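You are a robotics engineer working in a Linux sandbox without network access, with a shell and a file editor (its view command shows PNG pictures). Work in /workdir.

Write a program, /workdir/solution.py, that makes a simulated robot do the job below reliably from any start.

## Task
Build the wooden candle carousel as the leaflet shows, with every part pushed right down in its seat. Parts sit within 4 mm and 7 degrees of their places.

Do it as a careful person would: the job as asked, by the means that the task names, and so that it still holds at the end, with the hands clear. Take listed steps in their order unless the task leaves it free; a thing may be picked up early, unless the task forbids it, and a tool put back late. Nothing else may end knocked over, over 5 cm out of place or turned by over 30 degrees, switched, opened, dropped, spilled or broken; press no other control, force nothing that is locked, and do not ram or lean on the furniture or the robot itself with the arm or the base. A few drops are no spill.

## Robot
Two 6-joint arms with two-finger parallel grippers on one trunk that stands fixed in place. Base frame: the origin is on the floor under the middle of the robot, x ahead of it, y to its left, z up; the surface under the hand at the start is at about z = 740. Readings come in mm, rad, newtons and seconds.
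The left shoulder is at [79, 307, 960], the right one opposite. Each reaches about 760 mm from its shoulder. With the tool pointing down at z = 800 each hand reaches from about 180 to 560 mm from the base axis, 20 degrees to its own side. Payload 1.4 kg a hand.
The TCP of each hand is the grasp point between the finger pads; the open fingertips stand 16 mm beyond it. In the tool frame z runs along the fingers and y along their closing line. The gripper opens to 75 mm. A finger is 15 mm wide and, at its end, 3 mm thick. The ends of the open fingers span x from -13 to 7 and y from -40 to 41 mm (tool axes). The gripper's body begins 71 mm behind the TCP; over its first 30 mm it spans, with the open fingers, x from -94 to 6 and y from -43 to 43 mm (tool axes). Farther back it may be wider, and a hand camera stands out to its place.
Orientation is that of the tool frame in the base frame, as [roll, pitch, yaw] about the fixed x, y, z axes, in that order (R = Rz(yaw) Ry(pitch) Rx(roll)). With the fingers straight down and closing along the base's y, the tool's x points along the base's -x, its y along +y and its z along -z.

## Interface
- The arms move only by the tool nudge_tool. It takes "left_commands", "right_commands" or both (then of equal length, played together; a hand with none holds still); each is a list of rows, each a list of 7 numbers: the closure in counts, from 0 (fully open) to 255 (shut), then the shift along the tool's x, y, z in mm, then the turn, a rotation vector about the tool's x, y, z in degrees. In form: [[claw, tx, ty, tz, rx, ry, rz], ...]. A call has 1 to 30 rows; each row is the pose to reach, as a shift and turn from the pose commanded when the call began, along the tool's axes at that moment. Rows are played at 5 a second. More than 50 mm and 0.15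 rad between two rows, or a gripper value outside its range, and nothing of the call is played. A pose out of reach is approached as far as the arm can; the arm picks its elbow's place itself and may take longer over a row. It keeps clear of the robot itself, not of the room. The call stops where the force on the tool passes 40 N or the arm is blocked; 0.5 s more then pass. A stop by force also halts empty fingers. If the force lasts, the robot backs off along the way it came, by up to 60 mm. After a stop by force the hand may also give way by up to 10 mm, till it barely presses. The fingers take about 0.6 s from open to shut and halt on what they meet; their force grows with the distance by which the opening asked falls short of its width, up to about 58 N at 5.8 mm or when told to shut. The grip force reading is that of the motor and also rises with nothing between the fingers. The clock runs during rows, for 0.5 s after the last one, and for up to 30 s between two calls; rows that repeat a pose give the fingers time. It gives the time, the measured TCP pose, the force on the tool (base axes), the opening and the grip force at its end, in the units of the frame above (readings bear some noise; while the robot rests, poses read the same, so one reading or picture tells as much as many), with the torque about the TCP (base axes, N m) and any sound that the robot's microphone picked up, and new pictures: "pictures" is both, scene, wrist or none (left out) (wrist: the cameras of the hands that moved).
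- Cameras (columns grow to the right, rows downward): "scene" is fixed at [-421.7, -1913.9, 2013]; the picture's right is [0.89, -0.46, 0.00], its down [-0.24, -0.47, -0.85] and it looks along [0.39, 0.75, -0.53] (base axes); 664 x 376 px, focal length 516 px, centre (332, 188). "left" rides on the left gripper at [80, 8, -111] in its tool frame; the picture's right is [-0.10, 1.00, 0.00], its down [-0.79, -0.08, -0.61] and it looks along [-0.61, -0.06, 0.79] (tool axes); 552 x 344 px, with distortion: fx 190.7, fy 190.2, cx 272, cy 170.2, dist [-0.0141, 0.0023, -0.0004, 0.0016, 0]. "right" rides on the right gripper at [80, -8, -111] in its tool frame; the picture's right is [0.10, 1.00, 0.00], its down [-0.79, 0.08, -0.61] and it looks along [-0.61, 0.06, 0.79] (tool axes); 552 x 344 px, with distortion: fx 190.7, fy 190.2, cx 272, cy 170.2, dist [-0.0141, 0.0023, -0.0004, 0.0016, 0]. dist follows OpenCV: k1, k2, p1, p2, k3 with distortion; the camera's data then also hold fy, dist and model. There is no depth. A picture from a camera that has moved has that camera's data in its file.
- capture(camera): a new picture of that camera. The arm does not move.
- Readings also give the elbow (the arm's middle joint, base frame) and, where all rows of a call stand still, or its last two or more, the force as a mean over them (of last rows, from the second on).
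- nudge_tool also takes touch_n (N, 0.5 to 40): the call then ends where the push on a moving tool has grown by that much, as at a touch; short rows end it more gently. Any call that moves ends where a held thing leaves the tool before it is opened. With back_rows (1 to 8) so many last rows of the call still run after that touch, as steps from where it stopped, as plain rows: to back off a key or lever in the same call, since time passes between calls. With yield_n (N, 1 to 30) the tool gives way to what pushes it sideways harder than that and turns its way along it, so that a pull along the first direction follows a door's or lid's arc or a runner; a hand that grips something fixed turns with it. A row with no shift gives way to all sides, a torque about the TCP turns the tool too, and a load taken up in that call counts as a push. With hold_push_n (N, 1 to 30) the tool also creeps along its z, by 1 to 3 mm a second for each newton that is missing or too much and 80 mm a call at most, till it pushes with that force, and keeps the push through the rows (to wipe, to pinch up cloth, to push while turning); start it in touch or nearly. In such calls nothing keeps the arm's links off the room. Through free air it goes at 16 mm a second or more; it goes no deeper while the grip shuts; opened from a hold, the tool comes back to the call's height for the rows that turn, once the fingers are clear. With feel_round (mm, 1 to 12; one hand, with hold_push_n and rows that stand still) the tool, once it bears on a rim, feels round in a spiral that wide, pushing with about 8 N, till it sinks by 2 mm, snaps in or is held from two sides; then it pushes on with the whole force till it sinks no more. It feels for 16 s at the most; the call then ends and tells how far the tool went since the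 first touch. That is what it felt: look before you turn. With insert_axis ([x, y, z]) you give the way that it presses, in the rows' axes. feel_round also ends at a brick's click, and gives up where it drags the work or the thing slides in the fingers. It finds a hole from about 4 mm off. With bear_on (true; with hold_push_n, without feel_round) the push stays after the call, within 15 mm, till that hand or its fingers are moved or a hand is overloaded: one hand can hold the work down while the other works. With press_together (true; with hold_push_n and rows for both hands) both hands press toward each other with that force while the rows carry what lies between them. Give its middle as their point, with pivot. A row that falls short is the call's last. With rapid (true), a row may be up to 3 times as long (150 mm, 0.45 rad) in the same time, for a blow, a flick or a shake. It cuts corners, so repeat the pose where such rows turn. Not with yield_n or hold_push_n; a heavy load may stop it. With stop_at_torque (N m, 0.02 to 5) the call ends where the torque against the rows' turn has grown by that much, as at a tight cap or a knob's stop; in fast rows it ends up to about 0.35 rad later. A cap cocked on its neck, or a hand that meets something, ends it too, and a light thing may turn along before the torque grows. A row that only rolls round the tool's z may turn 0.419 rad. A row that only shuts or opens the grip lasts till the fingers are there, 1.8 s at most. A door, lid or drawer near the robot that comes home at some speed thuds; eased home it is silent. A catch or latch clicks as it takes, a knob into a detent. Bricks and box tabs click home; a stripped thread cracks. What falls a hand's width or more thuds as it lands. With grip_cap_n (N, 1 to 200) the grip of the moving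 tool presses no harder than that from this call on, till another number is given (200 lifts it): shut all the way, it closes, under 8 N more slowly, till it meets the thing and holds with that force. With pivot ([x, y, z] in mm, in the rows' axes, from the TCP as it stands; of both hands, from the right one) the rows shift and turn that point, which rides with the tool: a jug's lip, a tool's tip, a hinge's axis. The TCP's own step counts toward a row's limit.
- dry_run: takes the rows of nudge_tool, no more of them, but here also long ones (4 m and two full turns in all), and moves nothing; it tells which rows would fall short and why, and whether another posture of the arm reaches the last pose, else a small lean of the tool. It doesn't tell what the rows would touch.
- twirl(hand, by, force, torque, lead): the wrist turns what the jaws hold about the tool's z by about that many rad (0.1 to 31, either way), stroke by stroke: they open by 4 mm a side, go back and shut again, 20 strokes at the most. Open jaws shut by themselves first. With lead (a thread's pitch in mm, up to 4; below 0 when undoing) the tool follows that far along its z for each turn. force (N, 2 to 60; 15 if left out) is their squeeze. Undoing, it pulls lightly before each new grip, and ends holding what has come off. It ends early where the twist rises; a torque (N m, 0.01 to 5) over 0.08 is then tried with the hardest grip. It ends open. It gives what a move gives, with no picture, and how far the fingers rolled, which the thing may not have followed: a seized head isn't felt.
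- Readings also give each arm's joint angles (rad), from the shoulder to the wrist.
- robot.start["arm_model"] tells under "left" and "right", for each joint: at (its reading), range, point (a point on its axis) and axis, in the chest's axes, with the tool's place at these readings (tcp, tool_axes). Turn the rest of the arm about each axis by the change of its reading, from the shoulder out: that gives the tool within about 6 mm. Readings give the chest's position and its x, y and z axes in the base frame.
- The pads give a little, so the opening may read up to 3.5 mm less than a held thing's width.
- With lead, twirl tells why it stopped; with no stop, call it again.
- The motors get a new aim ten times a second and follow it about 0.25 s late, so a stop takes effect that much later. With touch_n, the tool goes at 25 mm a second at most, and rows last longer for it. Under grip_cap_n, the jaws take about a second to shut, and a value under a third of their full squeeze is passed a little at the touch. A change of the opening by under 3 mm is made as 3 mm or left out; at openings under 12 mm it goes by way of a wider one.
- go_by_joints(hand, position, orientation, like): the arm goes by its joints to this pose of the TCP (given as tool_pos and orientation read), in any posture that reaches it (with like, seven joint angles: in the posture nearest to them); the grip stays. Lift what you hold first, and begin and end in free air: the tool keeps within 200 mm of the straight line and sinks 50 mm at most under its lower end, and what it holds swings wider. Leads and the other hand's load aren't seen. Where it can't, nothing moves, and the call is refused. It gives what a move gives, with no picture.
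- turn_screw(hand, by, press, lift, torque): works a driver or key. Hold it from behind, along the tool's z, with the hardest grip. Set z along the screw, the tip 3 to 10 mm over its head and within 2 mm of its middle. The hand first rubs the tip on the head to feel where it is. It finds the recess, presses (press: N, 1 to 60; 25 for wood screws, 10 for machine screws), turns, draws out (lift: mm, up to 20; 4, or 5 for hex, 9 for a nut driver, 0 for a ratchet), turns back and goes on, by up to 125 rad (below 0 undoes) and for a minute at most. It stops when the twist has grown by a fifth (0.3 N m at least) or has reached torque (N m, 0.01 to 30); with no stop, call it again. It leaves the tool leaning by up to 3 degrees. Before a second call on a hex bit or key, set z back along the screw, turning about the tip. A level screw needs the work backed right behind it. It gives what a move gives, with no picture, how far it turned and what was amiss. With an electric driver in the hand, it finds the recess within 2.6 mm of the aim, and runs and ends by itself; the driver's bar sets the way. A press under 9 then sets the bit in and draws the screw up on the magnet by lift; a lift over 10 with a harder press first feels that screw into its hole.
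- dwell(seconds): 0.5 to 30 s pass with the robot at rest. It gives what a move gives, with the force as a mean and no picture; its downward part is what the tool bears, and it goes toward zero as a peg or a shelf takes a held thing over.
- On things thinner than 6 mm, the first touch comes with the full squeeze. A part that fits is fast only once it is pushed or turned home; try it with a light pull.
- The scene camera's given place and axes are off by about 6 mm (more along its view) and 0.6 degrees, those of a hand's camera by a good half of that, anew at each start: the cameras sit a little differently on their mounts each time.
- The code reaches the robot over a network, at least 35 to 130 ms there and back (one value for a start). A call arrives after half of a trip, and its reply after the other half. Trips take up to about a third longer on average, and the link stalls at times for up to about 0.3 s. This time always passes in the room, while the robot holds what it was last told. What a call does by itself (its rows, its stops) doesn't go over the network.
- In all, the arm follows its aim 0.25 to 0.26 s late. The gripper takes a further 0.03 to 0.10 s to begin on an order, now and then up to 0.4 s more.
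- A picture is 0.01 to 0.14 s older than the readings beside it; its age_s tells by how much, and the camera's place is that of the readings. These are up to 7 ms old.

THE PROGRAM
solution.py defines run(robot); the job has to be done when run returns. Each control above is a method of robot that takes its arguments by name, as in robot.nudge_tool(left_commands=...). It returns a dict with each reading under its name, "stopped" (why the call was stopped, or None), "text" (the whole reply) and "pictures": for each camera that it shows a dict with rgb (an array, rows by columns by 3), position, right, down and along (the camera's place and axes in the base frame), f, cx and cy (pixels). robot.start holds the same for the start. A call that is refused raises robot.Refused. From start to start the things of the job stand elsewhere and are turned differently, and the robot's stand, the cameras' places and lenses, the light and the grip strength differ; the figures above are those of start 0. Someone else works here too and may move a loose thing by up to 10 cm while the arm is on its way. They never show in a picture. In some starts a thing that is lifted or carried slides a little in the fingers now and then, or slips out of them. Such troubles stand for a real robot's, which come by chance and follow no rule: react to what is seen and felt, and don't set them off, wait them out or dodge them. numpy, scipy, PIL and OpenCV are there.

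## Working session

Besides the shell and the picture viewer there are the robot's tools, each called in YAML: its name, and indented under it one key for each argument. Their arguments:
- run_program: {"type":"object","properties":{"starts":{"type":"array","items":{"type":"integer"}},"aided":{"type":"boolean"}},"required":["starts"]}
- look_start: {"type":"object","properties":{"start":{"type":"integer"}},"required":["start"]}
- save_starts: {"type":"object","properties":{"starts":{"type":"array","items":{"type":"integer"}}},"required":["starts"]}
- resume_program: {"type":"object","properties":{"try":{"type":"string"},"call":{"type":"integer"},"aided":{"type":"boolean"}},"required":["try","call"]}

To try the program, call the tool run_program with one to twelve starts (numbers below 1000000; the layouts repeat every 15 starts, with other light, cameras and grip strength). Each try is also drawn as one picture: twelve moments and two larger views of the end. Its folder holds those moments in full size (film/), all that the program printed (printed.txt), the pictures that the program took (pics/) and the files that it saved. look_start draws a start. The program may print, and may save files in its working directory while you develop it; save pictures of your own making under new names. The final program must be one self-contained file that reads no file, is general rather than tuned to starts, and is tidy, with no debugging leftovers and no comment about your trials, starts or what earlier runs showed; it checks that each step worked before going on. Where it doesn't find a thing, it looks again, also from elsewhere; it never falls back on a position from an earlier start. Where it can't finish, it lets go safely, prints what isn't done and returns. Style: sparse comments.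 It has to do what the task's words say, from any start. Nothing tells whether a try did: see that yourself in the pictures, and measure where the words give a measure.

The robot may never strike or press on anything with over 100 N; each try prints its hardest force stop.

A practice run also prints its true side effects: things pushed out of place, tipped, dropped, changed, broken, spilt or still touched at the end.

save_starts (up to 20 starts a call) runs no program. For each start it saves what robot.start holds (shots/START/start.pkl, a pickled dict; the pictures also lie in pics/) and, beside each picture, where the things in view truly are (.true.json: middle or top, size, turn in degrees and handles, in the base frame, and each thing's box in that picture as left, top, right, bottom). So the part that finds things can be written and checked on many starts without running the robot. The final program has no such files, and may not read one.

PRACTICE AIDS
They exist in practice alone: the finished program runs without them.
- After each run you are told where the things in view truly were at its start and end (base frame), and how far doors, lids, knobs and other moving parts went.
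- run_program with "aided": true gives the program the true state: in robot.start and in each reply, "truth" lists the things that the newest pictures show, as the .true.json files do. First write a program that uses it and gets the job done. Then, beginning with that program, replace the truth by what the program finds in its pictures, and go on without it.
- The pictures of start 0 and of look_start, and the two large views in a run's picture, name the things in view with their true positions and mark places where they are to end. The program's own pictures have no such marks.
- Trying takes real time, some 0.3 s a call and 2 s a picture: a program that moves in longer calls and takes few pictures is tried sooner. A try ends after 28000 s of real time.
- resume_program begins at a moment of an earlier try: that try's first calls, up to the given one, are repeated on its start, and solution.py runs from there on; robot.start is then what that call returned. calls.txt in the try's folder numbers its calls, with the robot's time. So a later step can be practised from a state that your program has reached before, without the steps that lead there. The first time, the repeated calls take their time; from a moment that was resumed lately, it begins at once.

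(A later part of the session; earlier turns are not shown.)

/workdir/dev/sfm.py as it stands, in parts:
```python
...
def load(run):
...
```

View /workdir/v/a.png

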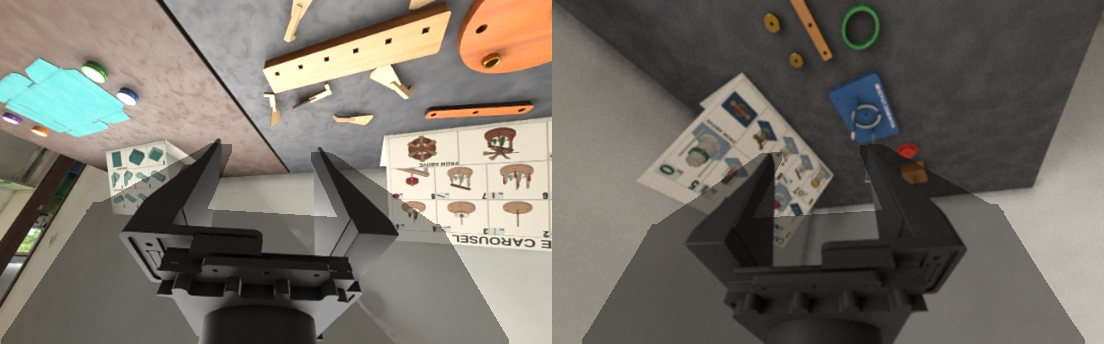

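```bash
cd /workdir; ls; ls src dev runs; wc -l src/*.py dev/*.py
```

```text
dev
pics
runs
shots
solution.py
src
start0
v
dev:
__pycache__
an1.py
an2.py
an3.py
an4.py
an5.py
an6.py
cam.py
kin.py
ld.py
lib0.py
mont.py
sfm.py
t_cal.py
top.py

runs:
002_start1
003_start7
004_start12
004_start7

src:
00_head.py
10_arm.py
20_view.py
30_calib.py
   88 src/00_head.py
  125 src/10_arm.py
   76 src/20_view.py
  101 src/30_calib.py
   13 dev/an1.py
   31 dev/an2.py
   51 dev/an3.py
   63 dev/an4.py
   59 dev/an5.py
   79 dev/an6.py
   21 dev/cam.py
   41 dev/kin.py
   15 dev/ld.py
   28 dev/lib0.py
   12 dev/mont.py
  118 dev/sfm.py
   11 dev/t_cal.py
   15 dev/top.py
  947 total
```

```bash
cd /workdir; cat src/00_head.py src/10_arm.py
```

```text
"""Builds the candle carousel: spindle, turntable, trees, pillars, candles, crossbar, hub, vanes."""
import itertools

import cv2
import numpy as np
from scipy import ndimage
from scipy.spatial.transform import Rotation

UP = np.array([0.0, 0.0, 1.0])
EX, EY = np.eye(3)[:2]
DEG = np.pi / 180
TABLE = 740.0
SIDES = ("left", "right")


# ---------------------------------------------------------------- geometry

def unit(v):
    v = np.asarray(v, float)
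    return v / np.maximum(np.linalg.norm(v, axis=-1, keepdims=True), 1e-12)


def norm(v):
    return np.sqrt((np.asarray(v, float) ** 2).sum(-1))


def skew(v):
    m = np.zeros(v.shape[:-1] + (3, 3))
    m[..., 2, 1], m[..., 0, 2], m[..., 1, 0] = v[..., 0], v[..., 1], v[..., 2]
    return m - m.swapaxes(-1, -2)


def rotation(v):
    v = np.asarray(v, float)
    a = np.maximum(norm(v), 1e-12)[..., None, None]
    k = skew(v) / a
    return np.eye(3) + np.sin(a) * k + (1 - np.cos(a)) * (k @ k)


def rotvec(R):
    return Rotation.from_matrix(R.reshape(-1, 3, 3)).as_rotvec().reshape(R.shape[:-1])


def pose(p=(0, 0, 0), R=np.eye(3)):
    p = np.asarray(p, float)
    T = np.zeros(np.broadcast_shapes(p.shape[:-1], R.shape[:-2]) + (4, 4))
    T[..., :3, :3], T[..., :3, 3], T[..., 3, 3] = R, p, 1
    return T


def turn(axis, angle):
    return pose(R=rotation(np.multiply.outer(angle, axis)))


def inv(T):
    Rt = T[..., :3, :3].swapaxes(-1, -2)
    return pose(-(Rt @ T[..., :3, 3:])[..., 0], Rt)


def apply(T, P):
    P = np.asarray(P, float)
    if P.ndim == 1:
        return T[..., :3, :3] @ P + T[..., :3, 3]
    return P @ T[..., :3, :3].swapaxes(-1, -2) + T[..., None, :3, 3]


def moved(T, twist):
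    """T shifted and turned about its own origin, along the outer axes."""
    return pose(T[..., :3, 3] + twist[..., :3], rotation(twist[..., 3:]) @ T[..., :3, :3])


def offset(T, origin):
    return np.concatenate([T[..., :3, 3] - origin[..., :3, 3],
                           rotvec(T[..., :3, :3] @ origin[..., :3, :3].swapaxes(-1, -2))], -1)


def shifted(T, d):
    return pose(d) @ T


def wrap(a):
    return (a + np.pi) % (2 * np.pi) - np.pi


def aimed(heading, tilt):
    """Tool orientation with level jaws, the fingers leaning by tilt toward heading."""
    return turn(UP, heading) @ turn(EY, np.pi - np.asarray(tilt))


# ---------------------------------------------------------------- arm

JOINTS = [0, 1, 3, 4, 5, 6]
# Errors of an arm: joint zeros, sag per N m, play by last motion, play by load, the arm's mounting,
# link lengths, the camera's mounting, its lens, and what is left over in the present posture.
ZERO, SAG, PLAY, LOAD, STAND, LINK, MOUNT, LENS, REST = (
    slice(a, b) for a, b in itertools.pairwise((0, 6, 12, 18, 24, 30, 33, 39, 42, 48)))
ERRORS = 48
ERROR_MEAN = np.zeros(ERRORS)
ERROR_MEAN[SAG] = 0, 7e-4, 4e-4, 5e-3, 6e-3, 5e-3
ERROR_MEAN[PLAY] = 2.7e-3, 6e-4, 1e-4, 1e-4, 1.2e-3, 8e-4
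ERROR_MEAN[LOAD] = 0, 5e-4, 0, 1e-3, 1e-3, 1e-3
ERROR_SPREAD = np.r_[0.015, 0.012, 0.012, 0.04, 0.04, 0.04, 1e-6, 2e-4, 5e-4, 2e-3, 3e-3, 2e-3, [4e-4] * 6,
                     1e-6, 1e-3, 1e-6, [1e-3] * 3, 4, 4, 4, 0.012, 0.012, 1e-6, [2e-3] * 3,
                     [2.5] * 3, [0.004] * 3, 0.006, 0.6, 0.6, [0.3] * 3, [1.2e-3] * 3]


class Chain:
    """Kinematics of one arm, with the errors between its motors and its hand."""

    def __init__(self, start, side):
        model, chest = start["arm_model"][side], np.array(start["chest position"])
        self.side, self.sign = side, 1 if side == "left" else -1
        self.at = np.array(model["at"])[JOINTS]
        self.low, self.high = np.array(model["range"])[JOINTS].T
        self.points = np.array(model["point"])[JOINTS] + chest
        self.axes = unit(np.array(model["axis"])[JOINTS])
        self.tool = pose(np.array(model["tcp"]) + chest,
                         Rotation.from_matrix(np.array(model["tool_axes"]).T).as_matrix())
        roll = self.tool[:3, 2]
        wrist = self.points[5] + roll * ((self.points[4] - self.points[5]) @ roll)
        self.wrist = apply(inv(self.tool), wrist)
        self.reach0 = norm((self.points[1] - self.points[0])[:2])
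        self.links = norm(np.diff([*self.points[1:4], wrist], axis=0))
        self.plain0 = self.plain_angles(self.tool)[0]
        self.sense = np.sign(np.diag(self.plain_angles(self.fk(self.at + 0.01 * np.eye(6)))[0] - self.plain0))
        along = unit([-0.6095, -0.0600 * self.sign, 0.7906])
        right = unit(np.cross([-0.7868, -0.0770 * self.sign, -0.6123], along))
        self.mount0 = pose([80, 8.2 * self.sign, -111], np.array([right, np.cross(along, right), along]).T)
        self.error = ERROR_MEAN.copy()

    def frames(self, q):
        q = np.asarray(q, float)
        R = rotation((q - self.at)[..., None] * self.axes)
        steps = pose(self.points - (R @ self.points[..., None])[..., 0], R)
        for j in range(1, 6):
            steps[..., j, :, :] = steps[..., j - 1, :, :] @ steps[..., j, :, :]
        points = (steps[..., :3, :3] @ self.points[..., None])[..., 0] + steps[..., :3, 3]
        axes = (steps[..., :3, :3] @ self.axes[..., None])[..., 0]
        return points, axes, steps[..., 5, :, :] @ self.tool

    def fk(self, q):
        return self.frames(q)[2]

    def jacobian(self, q, point=None):
        points, axes, T = self.frames(q)
        return np.c_[np.cross(axes, (T[:3, 3] if point is None else point) - points), axes].T

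    def plain_angles(self, T):
        w = apply(T, self.wrist) - [*self.points[0, :2], self.points[1, 2]]
        azimuth = np.arctan2(w[..., 1], w[..., 0])
        R = rotation(np.multiply.outer(-azimuth, UP)) @ T[..., :3, :3]
        pitch = np.arctan2(R[..., 0, 2], -R[..., 2, 2])
        a, b, c = self.links
        r = np.hypot(w[..., 0], w[..., 1]) - self.reach0 - c * np.sin(pitch)
        z = w[..., 2] + c * np.cos(pitch)
        bend = (r * r + z * z - a * a - b * b) / (2 * a * b)
        elbow = np.arccos(np.clip(bend, -1, 1))
        upper = np.arctan2(z, r) + np.arctan2(b * np.sin(elbow), a + b * np.cos(elbow))
        angles = [azimuth, upper, elbow, pitch - upper + elbow, np.arcsin(np.clip(R[..., 1, 2], -1, 1)),
                  np.arctan2(R[..., 1, 0], R[..., 1, 1])]
        return np.stack(angles, -1), bend

    def ik(self, T):
        """Joint angles, and the least room (rad) that they leave to a limit; below 0 is out of reach."""
        angles, bend = self.plain_angles(T)
        q = self.at + self.sense * (angles - self.plain0)
        room = np.minimum(q - self.low, self.high - q).min(-1)
        return q, np.minimum(room, np.where(bend < 1, 0.5 * (angles[..., 2] - 0.2), 0.9 - bend))

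    def weight_torque(self, q):
        P, axes, T = self.frames(q)
        masses = [(P[..., 1, :] + P[..., 2, :]) / 2, (P[..., 2, :] + P[..., 3, :]) / 2,
                  (P[..., 3, :] + P[..., 4, :]) / 2, P[..., 5, :], apply(T, [-35.0, 0, -100])]
        torque = 0
        for k, (centre, kg) in enumerate(zip(masses, (1.3, 1.0, 0.45, 0.4, 0.8))):
            moment = (np.cross(centre[..., None, :] - P, -UP) * axes).sum(-1)
            torque = torque + 9.81e-3 * kg * moment * (np.arange(6) <= k + 1)
        return torque

    def hand(self, q, play=0, error=None):
        """Where the tool truly is at these motor angles."""
        e = self.error if error is None else error
        torque = self.weight_torque(q)
        P, _, T = self.frames(q + e[..., ZERO] + e[..., SAG] * torque + e[..., PLAY] * play
                              + e[..., LOAD] * np.tanh(torque / 0.1))
        T = shifted(T, (np.diff(P[..., 1:5, :], axis=-2) * e[..., LINK, None]).sum(-2))
        stand = pose(self.points[0])
        return moved(moved(stand, e[..., STAND]) @ inv(stand) @ T, e[..., REST])

    def mount(self, error=None):
        return moved(self.mount0, (self.error if error is None else error)[..., MOUNT])

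    def solve(self, T, rounds=1):
        """Motor angles that truly bring the tool to T, and their room."""
        q, room = self.ik(T)
        for _ in range(rounds):
            q, room = self.ik(T @ inv(self.hand(q)) @ self.fk(q))
        return q, room

    def error_jacobian(self, q, play, camera):
        e = self.error + np.r_[np.zeros((1, ERRORS)), 1e-5 * np.eye(ERRORS)]
        T = self.hand(q, play, e) @ (self.mount(e) if camera else np.eye(4))
        return offset(T[1:], T[0]).T / 1e-5

    def motor_angles(self, reading):
        """Joint readings, refined by the finer reading of the tool's place."""
        q = np.array(reading[self.side + "_joint angles"])[JOINTS]
        T = pose(reading[self.side + "_tool_pos"],
                 Rotation.from_euler("xyz", reading[self.side + "_orientation"]).as_matrix())
        w = np.r_[[1 / 0.08] * 3, [1 / 4e-4] * 3]
        J = self.jacobian(q) * w[:, None]
        return q + np.linalg.solve(J.T @ J + np.eye(6) / 4e-4 ** 2, J.T @ (w * offset(T, self.fk(q))))
```

```bash
cd /workdir; cat src/20_view.py src/30_calib.py; cat dev/ld.py dev/lib0.py dev/t_cal.py dev/mont.py; cat solution.py
```

```text
# ---------------------------------------------------------------- pictures

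# Outline of the open hand in its own picture, as places on the tool's side that faces the camera.
HAND_OUTLINE = [[(-3, 36 * s, 20), (-3, 46 * s, 20), (10, 78 * s, -60), (10, 34 * s, -60)] for s in (-1, 1)] + [
    [(10, -78, -56), (10, 78, -56), (10, 60, -150), (10, -60, -150)]]


def sample(image, uv):
    shape = uv.shape[:-1]
    flat = uv.reshape(-1, 2).astype(np.float32)
    grid = np.resize(flat, (len(flat) // 512 + 1, 512, 2))
    out = cv2.remap(image, grid, None, cv2.INTER_LINEAR, borderMode=cv2.BORDER_REPLICATE)
    return out.reshape((-1,) + image.shape[2:])[:len(flat)].reshape(shape + image.shape[2:])


class View:
    """A hand camera's picture with the arm's state."""

    def __init__(self, picture, chain, q, play, opening):
        self.chain, self.q, self.play, self.opening = chain, q, play, opening
        self.rgb = np.asarray(picture["rgb"])
        self.lens = np.array([picture["f"], picture.get("fy", picture["f"]), picture["cx"], picture["cy"]])
        self.dist = np.array(picture.get("dist", np.zeros(5)), float)
        self.rest = chain.error[REST].copy()
        self.update()

    def update(self):
        e = self.chain.error.copy()
        e[REST] = self.rest
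        self.hand = self.chain.hand(self.q, self.play, e)
        self.camera = self.hand @ self.chain.mount()
        self.eye = self.camera[:3, 3]
        self.focal, self.centre = self.lens[:2] * (1 + e[LENS][0]), self.lens[2:] + e[LENS][1:]

    def jacobian(self):
        """The camera's shift, turn and lens by the arm's errors."""
        return np.r_[self.chain.error_jacobian(self.q, self.play, True), np.eye(ERRORS)[LENS]]

    def project(self, P):
        X = (P - self.eye) @ self.camera[:3, :3]
        z = np.maximum(X[..., 2], 1e-3)
        x, y = np.clip(X[..., 0] / z, -9, 9), np.clip(X[..., 1] / z, -9, 9)
        k1, k2, p1, p2 = self.dist[:4]
        r2 = np.minimum(x * x + y * y, 6)
        g = 1 + r2 * (k1 + r2 * k2)
        return np.stack([x * g + 2 * p1 * x * y + p2 * (r2 + 2 * x * x),
                         y * g + 2 * p2 * x * y + p1 * (r2 + 2 * y * y)], -1) * self.focal + self.centre

    def rays(self, uv):
        flat = ((np.asarray(uv, float) - self.centre) / self.focal).reshape(-1, 1, 2)
        xy = cv2.undistortPoints(flat, np.eye(3), self.dist).reshape(-1, 2)
        return unit(np.c_[xy, np.ones(len(xy))]) @ self.camera[:3, :3].T

    def on_plane(self, uv, z):
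        d = self.rays(uv)
        return self.eye + d * ((z - self.eye[2]) / np.minimum(d[:, 2], -0.02))[:, None]

    def inside(self, uv, margin=2):
        size = np.array(self.rgb.shape[1::-1]) - 1
        return ((uv > margin) & (uv < size - margin)).all(-1)

    def slopes(self, P, normal):
        """How the picture of P moves along normal with P, and with the camera's shift, turn and lens."""
        uv = self.project(P)
        g = np.stack([((self.project(P + 0.01 * e) - uv) * normal).sum(-1) / 0.01 for e in np.eye(3)], -1)
        return g, np.c_[-g, np.cross(g, P - self.eye), ((uv - self.centre) * normal).sum(-1), normal]

    def clear_of_hand(self):
        mask = np.ones(self.rgb.shape[:2], np.uint8)
        for outline in HAND_OUTLINE:
            P = apply(self.hand, np.array(outline, float))
            P = np.concatenate([np.linspace(a, b, 8) for a, b in zip(P, np.roll(P, -1, 0))])
            cv2.fillPoly(mask, [self.project(P).astype(np.int32)], 0)
        return cv2.erode(mask, np.ones((9, 9)))


# ---------------------------------------------------------------- calibration

def features(view):
    """SIFT features of the picture and of its view from above: pixels, descriptors, is it bare table."""
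    grey = np.log(view.rgb.mean(2, dtype=np.float32) + 8)
    free = view.clear_of_hand()
    smooth = cv2.GaussianBlur(view.rgb.astype(np.float32), (0, 0), 1.5)
    tint = (smooth.max(2) - smooth.min(2)) / (smooth.max(2) + 10)
    bare = cv2.erode((tint < 0.2).astype(np.uint8), np.ones((15, 15)))
    ground = np.stack(np.meshgrid(np.arange(120, 900, 1.3), np.arange(-480, 480, 1.3) + view.eye[1], TABLE), -1)[:, :, 0]
    upright = np.stack(np.meshgrid(np.arange(0, grey.shape[1] - 1, 0.6), np.arange(0, grey.shape[0] - 1, 0.6)), -1)
    found = []
    for grid in (upright, view.project(ground)):
        grid = grid.astype(np.float32)
        image = sample(grey, grid)
        detail = cv2.GaussianBlur(image, (0, 0), 1.0) - cv2.GaussianBlur(image, (0, 0), 10)
        detail /= np.sqrt(cv2.GaussianBlur(detail ** 2, (0, 0), 10) + 0.02 ** 2)
        mask = sample(free, grid) * view.inside(grid, 5)
        keys, marks = cv2.SIFT_create(1500, contrastThreshold=0.03).detectAndCompute(
            np.clip(128 + 50 * detail, 0, 255).astype(np.uint8), mask.astype(np.uint8))
        if len(keys) < 5:
            found.append(None)
            continue
        uv = sample(grid, np.array([k.pt for k in keys]) - 0.25).astype(float)
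        found.append((uv, np.sqrt(marks / marks.sum(1, keepdims=True)), sample(bare, uv) > 0))
    return found


def matches(views):
    found = [features(v) for v in views]
    pairs = []
    for i, j in itertools.combinations(range(len(views)), 2):
        rows = []
        for a, b in zip(found[i], found[j]):
            if a and b:
                alike = a[1] @ b[1].T
                best, each = alike.argmax(1), np.arange(len(alike))
                mutual, first = alike.argmax(0)[best] == each, 1 - alike[each, best]
                alike[each, best] = 0
                k = np.nonzero(mutual & (first < 0.6 * (1 - alike.max(1))))[0]
                rows.append(np.c_[a[0][k], b[0][best[k]], a[2][k] & b[2][best[k]]])
        if rows and sum(map(len, rows)) >= 12:
            pairs.append((i, j, np.concatenate(rows)))
    return pairs


def pair_terms(a, b, rows, scale):
    """Robust normal equations that two views' common points give for the two cameras."""
    da, db, gap = a.rays(rows[:, :2]), b.rays(rows[:, 2:4]), b.eye - a.eye
    c = (da * db).sum(1)
    sa = np.clip((da @ gap - c * (db @ gap)) / np.maximum(1 - c * c, 1e-4), 100, 1200)
    sb = np.clip((c * (da @ gap) - db @ gap) / np.maximum(1 - c * c, 1e-4), 100, 1200)
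    P = (a.eye + da * sa[:, None] + b.eye + db * sb[:, None]) / 2
    by_point, by_camera, r = np.zeros((len(P), 4, 3)), np.zeros((len(P), 4, 18)), np.zeros((len(P), 4))
    for k, v in enumerate((a, b)):
        r[:, 2 * k:2 * k + 2] = v.project(P) - rows[:, 2 * k:2 * k + 2]
        for m in range(2):
            by_point[:, 2 * k + m], by_camera[:, 2 * k + m, 9 * k:9 * k + 9] = v.slopes(P, np.eye(2)[[m] * len(P)])
    U, S, Vt = np.linalg.svd(by_point)
    across = U[:, :, 3]
    upward = np.einsum("nik,nk->ni", U[:, :, :3], Vt[:, :, 2] / np.maximum(S, 1e-4))
    spread = norm(upward)
    miss = (across * r).sum(1)
    high = (P[:, 2] - TABLE - (upward * r).sum(1)) / spread
    weight = (1 + (miss / scale) ** 2) ** -2 * (sa > 100) * (sb > 100)
    flat = weight * (1 + (high / scale) ** 2) ** -2 * rows[:, 4] * (P[:, 0] < 680) * (abs(P[:, 2] - TABLE) < 40 * scale)
    J = np.r_[np.einsum("ni,nij->nj", across, by_camera), -np.einsum("ni,nij->nj", upward / spread[:, None], by_camera)]
    w = np.r_[weight, flat] / 0.6 ** 2
    return J.T @ (J * w[:, None]), J.T @ (w * np.r_[miss, high]), weight.sum(), flat.sum()


def calibrate(chains, views):
    """Fits both arms' errors to the points that the views have in common. Gives their covariance."""
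    pairs = matches(views)
    n = 2 * ERRORS + 6 * len(views)
    prior = np.r_[ERROR_SPREAD, ERROR_SPREAD, np.tile(ERROR_SPREAD[REST], len(views))] ** -2.0
    for scale in (40, 25, 16, 10, 6, 4, 3, 2, 1.5, 1.2, 1.2, 1.2):
        H, g, M = np.zeros((9 * len(views),) * 2), np.zeros(9 * len(views)), np.zeros((9 * len(views), n))
        agreed = np.zeros((len(views), 2))
        for i, j, rows in pairs:
            k = np.r_[9 * i:9 * i + 9, 9 * j:9 * j + 9]
            Hk, gk, *counts = pair_terms(views[i], views[j], rows, scale)
            H[np.ix_(k, k)] += Hk
            g[k] += gk
            agreed[[i, j]] += counts
        for i, v in enumerate(views):
            J, first = v.jacobian(), SIDES.index(v.chain.side) * ERRORS
            M[9 * i:9 * i + 9, first:first + REST.start] = J[:, :REST.start]
            M[9 * i:9 * i + 9, 2 * ERRORS + 6 * i:2 * ERRORS + 6 * i + 6] = J[:, REST]
        now = np.concatenate([c.error - ERROR_MEAN for c in chains] + [v.rest for v in views])
        unit_scale = prior ** -0.5
        covariance = np.linalg.inv((M * unit_scale).T @ H @ (M * unit_scale) + np.eye(n)) * np.outer(unit_scale, unit_scale)
        step = -covariance @ (M.T @ g + prior * now)
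        for chain, d in zip(chains, step[:2 * ERRORS].reshape(2, -1)):
            chain.error += d
        for v, d in zip(views, step[2 * ERRORS:].reshape(-1, 6)):
            v.rest += d
            v.update()
    return covariance[:2 * ERRORS, :2 * ERRORS], agreed

import sys,pickle,glob,time,os
for f in sorted(glob.glob('/workdir/src/*.py')): exec(compile(open(f).read(),f,'exec'))
np.set_printoptions(suppress=True,linewidth=200,precision=1)
def oldviews(run,C=None):
    st,L=pickle.load(open(f'/workdir/runs/{run}/log.pkl','rb'))
    C=C or {s:Chain(st,s) for s in SIDES}; W=[]
    for side,p,R,r,*tag in L:
        for cam,pic in r['pictures'].items():
            if cam=='scene': continue
            c=C[cam]; q=c.motor_angles(r); play=np.tanh((q-c.ik(pose(p,R))[0])/0.002) if cam==side else 0*q
            v=View(pic,c,q,play,r[cam+'_grip_width']); v.tag=tag[0] if tag else ''; v.truth=r.get('truth'); W.append(v)
    return st,C,W
def showerr(C):
    for s,c in C.items():
        e=c.error; print(s,'zero',e[ZERO]*1e3,'sag',e[SAG]*1e3,'play',e[PLAY]*1e3,'load',e[LOAD]*1e3,'\n   stand',e[STAND]*[1,1,1,1e3,1e3,1e3],'link',e[LINK]*1e3,'mount',e[MOUNT]*[1,1,1,1e3,1e3,1e3],'lens',e[LENS]*[1e3,1,1])
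import numpy as np, os, pickle, time, sys
sys.path.insert(0,'/workdir/dev')
from kin import Arm
from scipy.spatial.transform import Rotation as Rot
def rv(v): return Rot.from_rotvec(v).as_matrix()
D=np.diag([-1.,1,-1])
def ori(yaw,tilt,roll=0):
    return rv([0,0,np.radians(yaw)])@rv([0,-np.radians(tilt),0])@D@rv([0,0,np.radians(roll)])
LOG=[]
class Hand:
    def __init__(s,robot,side):
        s.r=robot; s.side=side; s.read(robot.start); s.cp,s.cR=s.p.copy(),s.R.copy(); s.claw=0
        s.A=Arm(robot.start,side); s.sg=1 if side=='left' else -1
    def read(s,r):
        s.last=r; s.p=np.array(r[s.side+'_tool_pos']); s.R=Rot.from_euler('xyz',r[s.side+'_orientation']).as_matrix()
        s.q=np.array(r[s.side+'_joint angles'])[[0,1,3,4,5,6]]
    def az(s,p): return np.degrees(np.arctan2(p[1]-300*s.sg,p[0]-60))
    def ok(s,p,R): return s.A.ik(np.array(p,float),R,s.q,m=0.06)[1]<0.5
    def go(s,p,R,pic='none',step=35,hold=1,tag='',**k):
        p=np.array(p,float)
        d=s.cR.T@(p-s.cp); w=Rot.from_matrix(s.cR.T@R).as_rotvec()
        n=int(max(np.linalg.norm(d)/step,np.linalg.norm(w)/0.12))+1
        rows=[[s.claw,*(d*t),*(np.degrees(w)*t)] for t in list(np.arange(1,n+1)/n)+[1]*hold]
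        t=time.time()
        r=s.r.nudge_tool(**{s.side+'_commands':rows},pictures=pic,**k)
        s.cp,s.cR=p,R; s.read(r); LOG.append((s.side,p,R,r,tag))
        print(s.side,tag,'go',p.round(1),'err',(s.p-p).round(1),np.degrees(Rot.from_matrix(s.R@R.T).as_rotvec()).round(2),'F',r[s.side+'_force'],r['stopped'],r['time'],round(time.time()-t,2))
        return r
exec(open('/workdir/dev/ld.py').read())
run=sys.argv[1]
res=[]
for sel in (slice(0,None,2),slice(0,None,3),slice(1,None,3)):
    st,C,W=oldviews(run); t=time.time()
    cov,ag=calibrate([C[s] for s in SIDES],W[sel]); print('time',time.time()-t,ag.astype(int).T.tolist()); showerr(C)
    print('rest',np.std([v.rest for v in W[sel]],0)*[1,1,1,1e3,1e3,1e3])
    if not res: pickle.dump({s:C[s].error for s in SIDES},open(f'/workdir/runs/{run}/err.pkl','wb'))
    res.append(np.array([v.chain.hand(v.q,v.play) for v in W]))
    d=offset(res[-1],res[0])*[1,1,1,1e3,1e3,1e3]; print('diff R',d[:36].mean(0),d[:36].std(0),'L',d[36:].mean(0),d[36:].std(0))
cv2.imwrite('/workdir/v/a.png',np.hstack([(v.rgb*(0.6+0.4*v.clear_of_hand()[...,None]))[...,::-1] for v in (W[0],W[40])]))
import sys, cv2, numpy as np
# usage: mont.py out scale cols rot files...
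out,sc,cols,rot=sys.argv[1],float(sys.argv[2]),int(sys.argv[3]),int(sys.argv[4])
ims=[]
for f in sys.argv[5:]:
    im=cv2.imread(f)
    if rot and 'scene' not in f: im=im[::-1,::-1]
    im=cv2.resize(im,(int(552*sc),int(344*sc)),interpolation=cv2.INTER_CUBIC if sc>=1 else cv2.INTER_AREA).copy()
    cv2.putText(im,f.split('/')[-1][:-4],(5,18),0,.6,(0,0,255),2)
    ims.append(im)
while len(ims)%cols: ims.append(ims[0]*0)
cv2.imwrite(out,np.vstack([np.hstack(ims[i:i+cols]) for i in range(0,len(ims),cols)]))
import sys; sys.path.insert(0,'/workdir/dev')
from lib0 import *
def run(robot):
    rng=np.random.default_rng(1)
    L,R=Hand(robot,'left'),Hand(robot,'right')
    T={}
    for t in robot.start['truth']: T.setdefault(t['name'],[]).append(np.array(t['centre']))
    L.go([230,480,1020],ori(45,0)); R.go([230,-480,1020],ori(-45,0))
    for h in (R,L):
        h.go([300,300*h.sg,1030],ori(0,10))
        poses=[]
        while len(poses)<36:
            p=np.array([rng.uniform(220,600),h.sg*rng.uniform(-120,520),rng.uniform(985,1050)])
            if h is R and p[1]<-250 and p[0]>330: p[2]=rng.uniform(830,960)
            Rr=ori(h.az(p)+rng.uniform(-35,35),rng.uniform(-10,40))@np.eye(3)
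            Rr=ori(h.az(p),rng.uniform(-10,40))@rv([rng.uniform(-.35,.35),0,0])@rv([0,0,rng.uniform(-1.2,1.2)])
            if h.ok(p,Rr): poses.append((p,Rr))
        poses.sort(key=lambda a:a[0][1]*h.sg,reverse=True)
        for p,Rr in poses:
            if min(p[2],h.cp[2])<980 and (max(p[1],h.cp[1])>-250 or min(p[0],h.cp[0])<330) and h is R:
                m=(p+h.cp)/2; m[2]=1000; h.go(m,ori(h.az(m),25))
            h.go(p,Rr,'wrist',hold=2)
        h.go([300,300*h.sg,1030],ori(0,10))
        h.go([230,480*h.sg,1020],ori(45*h.sg,0))
    pickle.dump((robot.start,LOG),open('log.pkl','wb'))
```

View /workdir/start0/pics/000_scene.png

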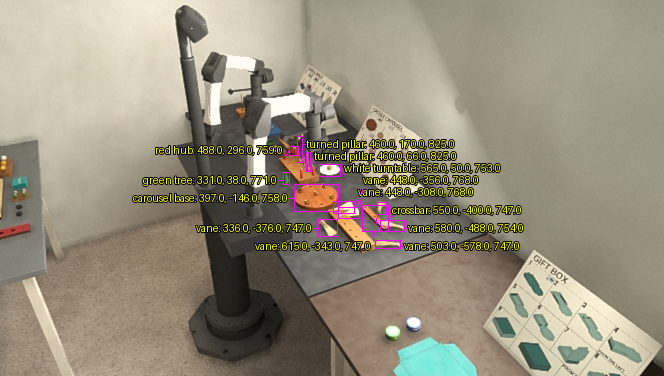

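```bash
cd /workdir; ls runs/003_start7/pics | head -80; python3 - <<'E'
import pickle,json,glob
for s in range(15):
    st=pickle.load(open(f'shots/{s}/start.pkl','rb'))
    T={}
    for f in glob.glob(f'shots/{s}/pics/*.true.json'):
        d=json.load(open(f))
        d=d if isinstance(d,list) else d.get('things',d)
        if s==0 and 'scene' in f: print(json.dumps(d)[:1500])
E
```

```text
000_left.json
000_left.png
000_right.json
000_right.png
000_scene.json
000_scene.png
001_right.json
001_right.png
003_right.json
003_right.png
005_right.json
005_right.png
008_right.json
008_right.png
010_right.json
010_right.png
013_right.json
013_right.png
015_right.json
015_right.png
017_right.json
017_right.png
018_right.json
018_right.png
020_right.json
020_right.png
072_right.json
072_right.png
074_right.json
074_right.png
075_right.json
075_right.png
076_right.json
076_right.png
077_right.json
077_right.png
079_right.json
079_right.png
080_right.json
080_right.png
081_right.json
081_right.png
081_scene.json
081_scene.png
[{"name": "carousel base", "centre": [397.0, -146.0, 758.0], "size": [196.0, 196.0, 36.0], "yaw": 84.0, "tilt": 0, "foot_top_z": [740.0, 776.0], "box": [294, 184, 338, 211]}, {"name": "spindle", "centre": [458.0, 118.0, 839.0], "size": [18.0, 18.0, 189.0], "yaw": -90.0, "tilt": 1, "foot_top_z": [744.0, 933.0]}, {"name": "white turntable", "centre": [565.0, 50.0, 753.0], "size": [100.0, 100.0, 27.0], "yaw": -87.0, "tilt": 0, "foot_top_z": [740.0, 767.0], "box": [319, 164, 340, 176]}, {"name": "green tree", "centre": [637.0, 231.0, 771.0], "size": [26.0, 26.0, 62.0], "yaw": -64.0, "tilt": 0, "foot_top_z": [740.0, 803.0]}, {"name": "green tree", "centre": [592.0, 187.0, 771.0], "size": [26.0, 26.0, 62.0], "yaw": -2.0, "tilt": 0, "foot_top_z": [740.0, 803.0]},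 {"name": "green tree", "centre": [331.0, 38.0, 771.0], "size": [26.0, 26.0, 62.0], "yaw": 51.0, "tilt": 0, "foot_top_z": [740.0, 803.0], "box": [283, 172, 289, 184]}, {"name": "turned pillar", "centre": [460.0, 170.0, 825.0], "size": [18.0, 18.0, 151.0], "yaw": -90.0, "tilt": 0, "foot_top_z": [750.0, 901.0], "box": [297, 136, 302, 162]}, {"name": "turned pillar", "centre": [460.0, 66.0, 825.0], "size": [18.0, 18.0, 151.0], "yaw": -90.0, "tilt": 0, "foot_top_z": [750.0, 901.0], "box": [306, 152, 310, 171]}, {"name": "crossbar", "centre": [550.0, -400.0, 747.0], "size": [184.0, 24.0, 14.0], "yaw": -90.0, "tilt": 0, "foot_top_z": [740.0, 754.0], "box": [362, 205, 388, 231]}, {"name": "red hub", "centre": [488.0, 296.0, 759.0],
```

```bash
cd /workdir; python3 dev/mont.py v/a.png 1.4 2 1 runs/003_start7/pics/{003,005,008,010,013,015}_right.png;  python3 dev/mont.py v/b.png 1.4 2 1 runs/003_start7/pics/{017,018,020,072,074,075}_right.png
```

```text
(no output)
```

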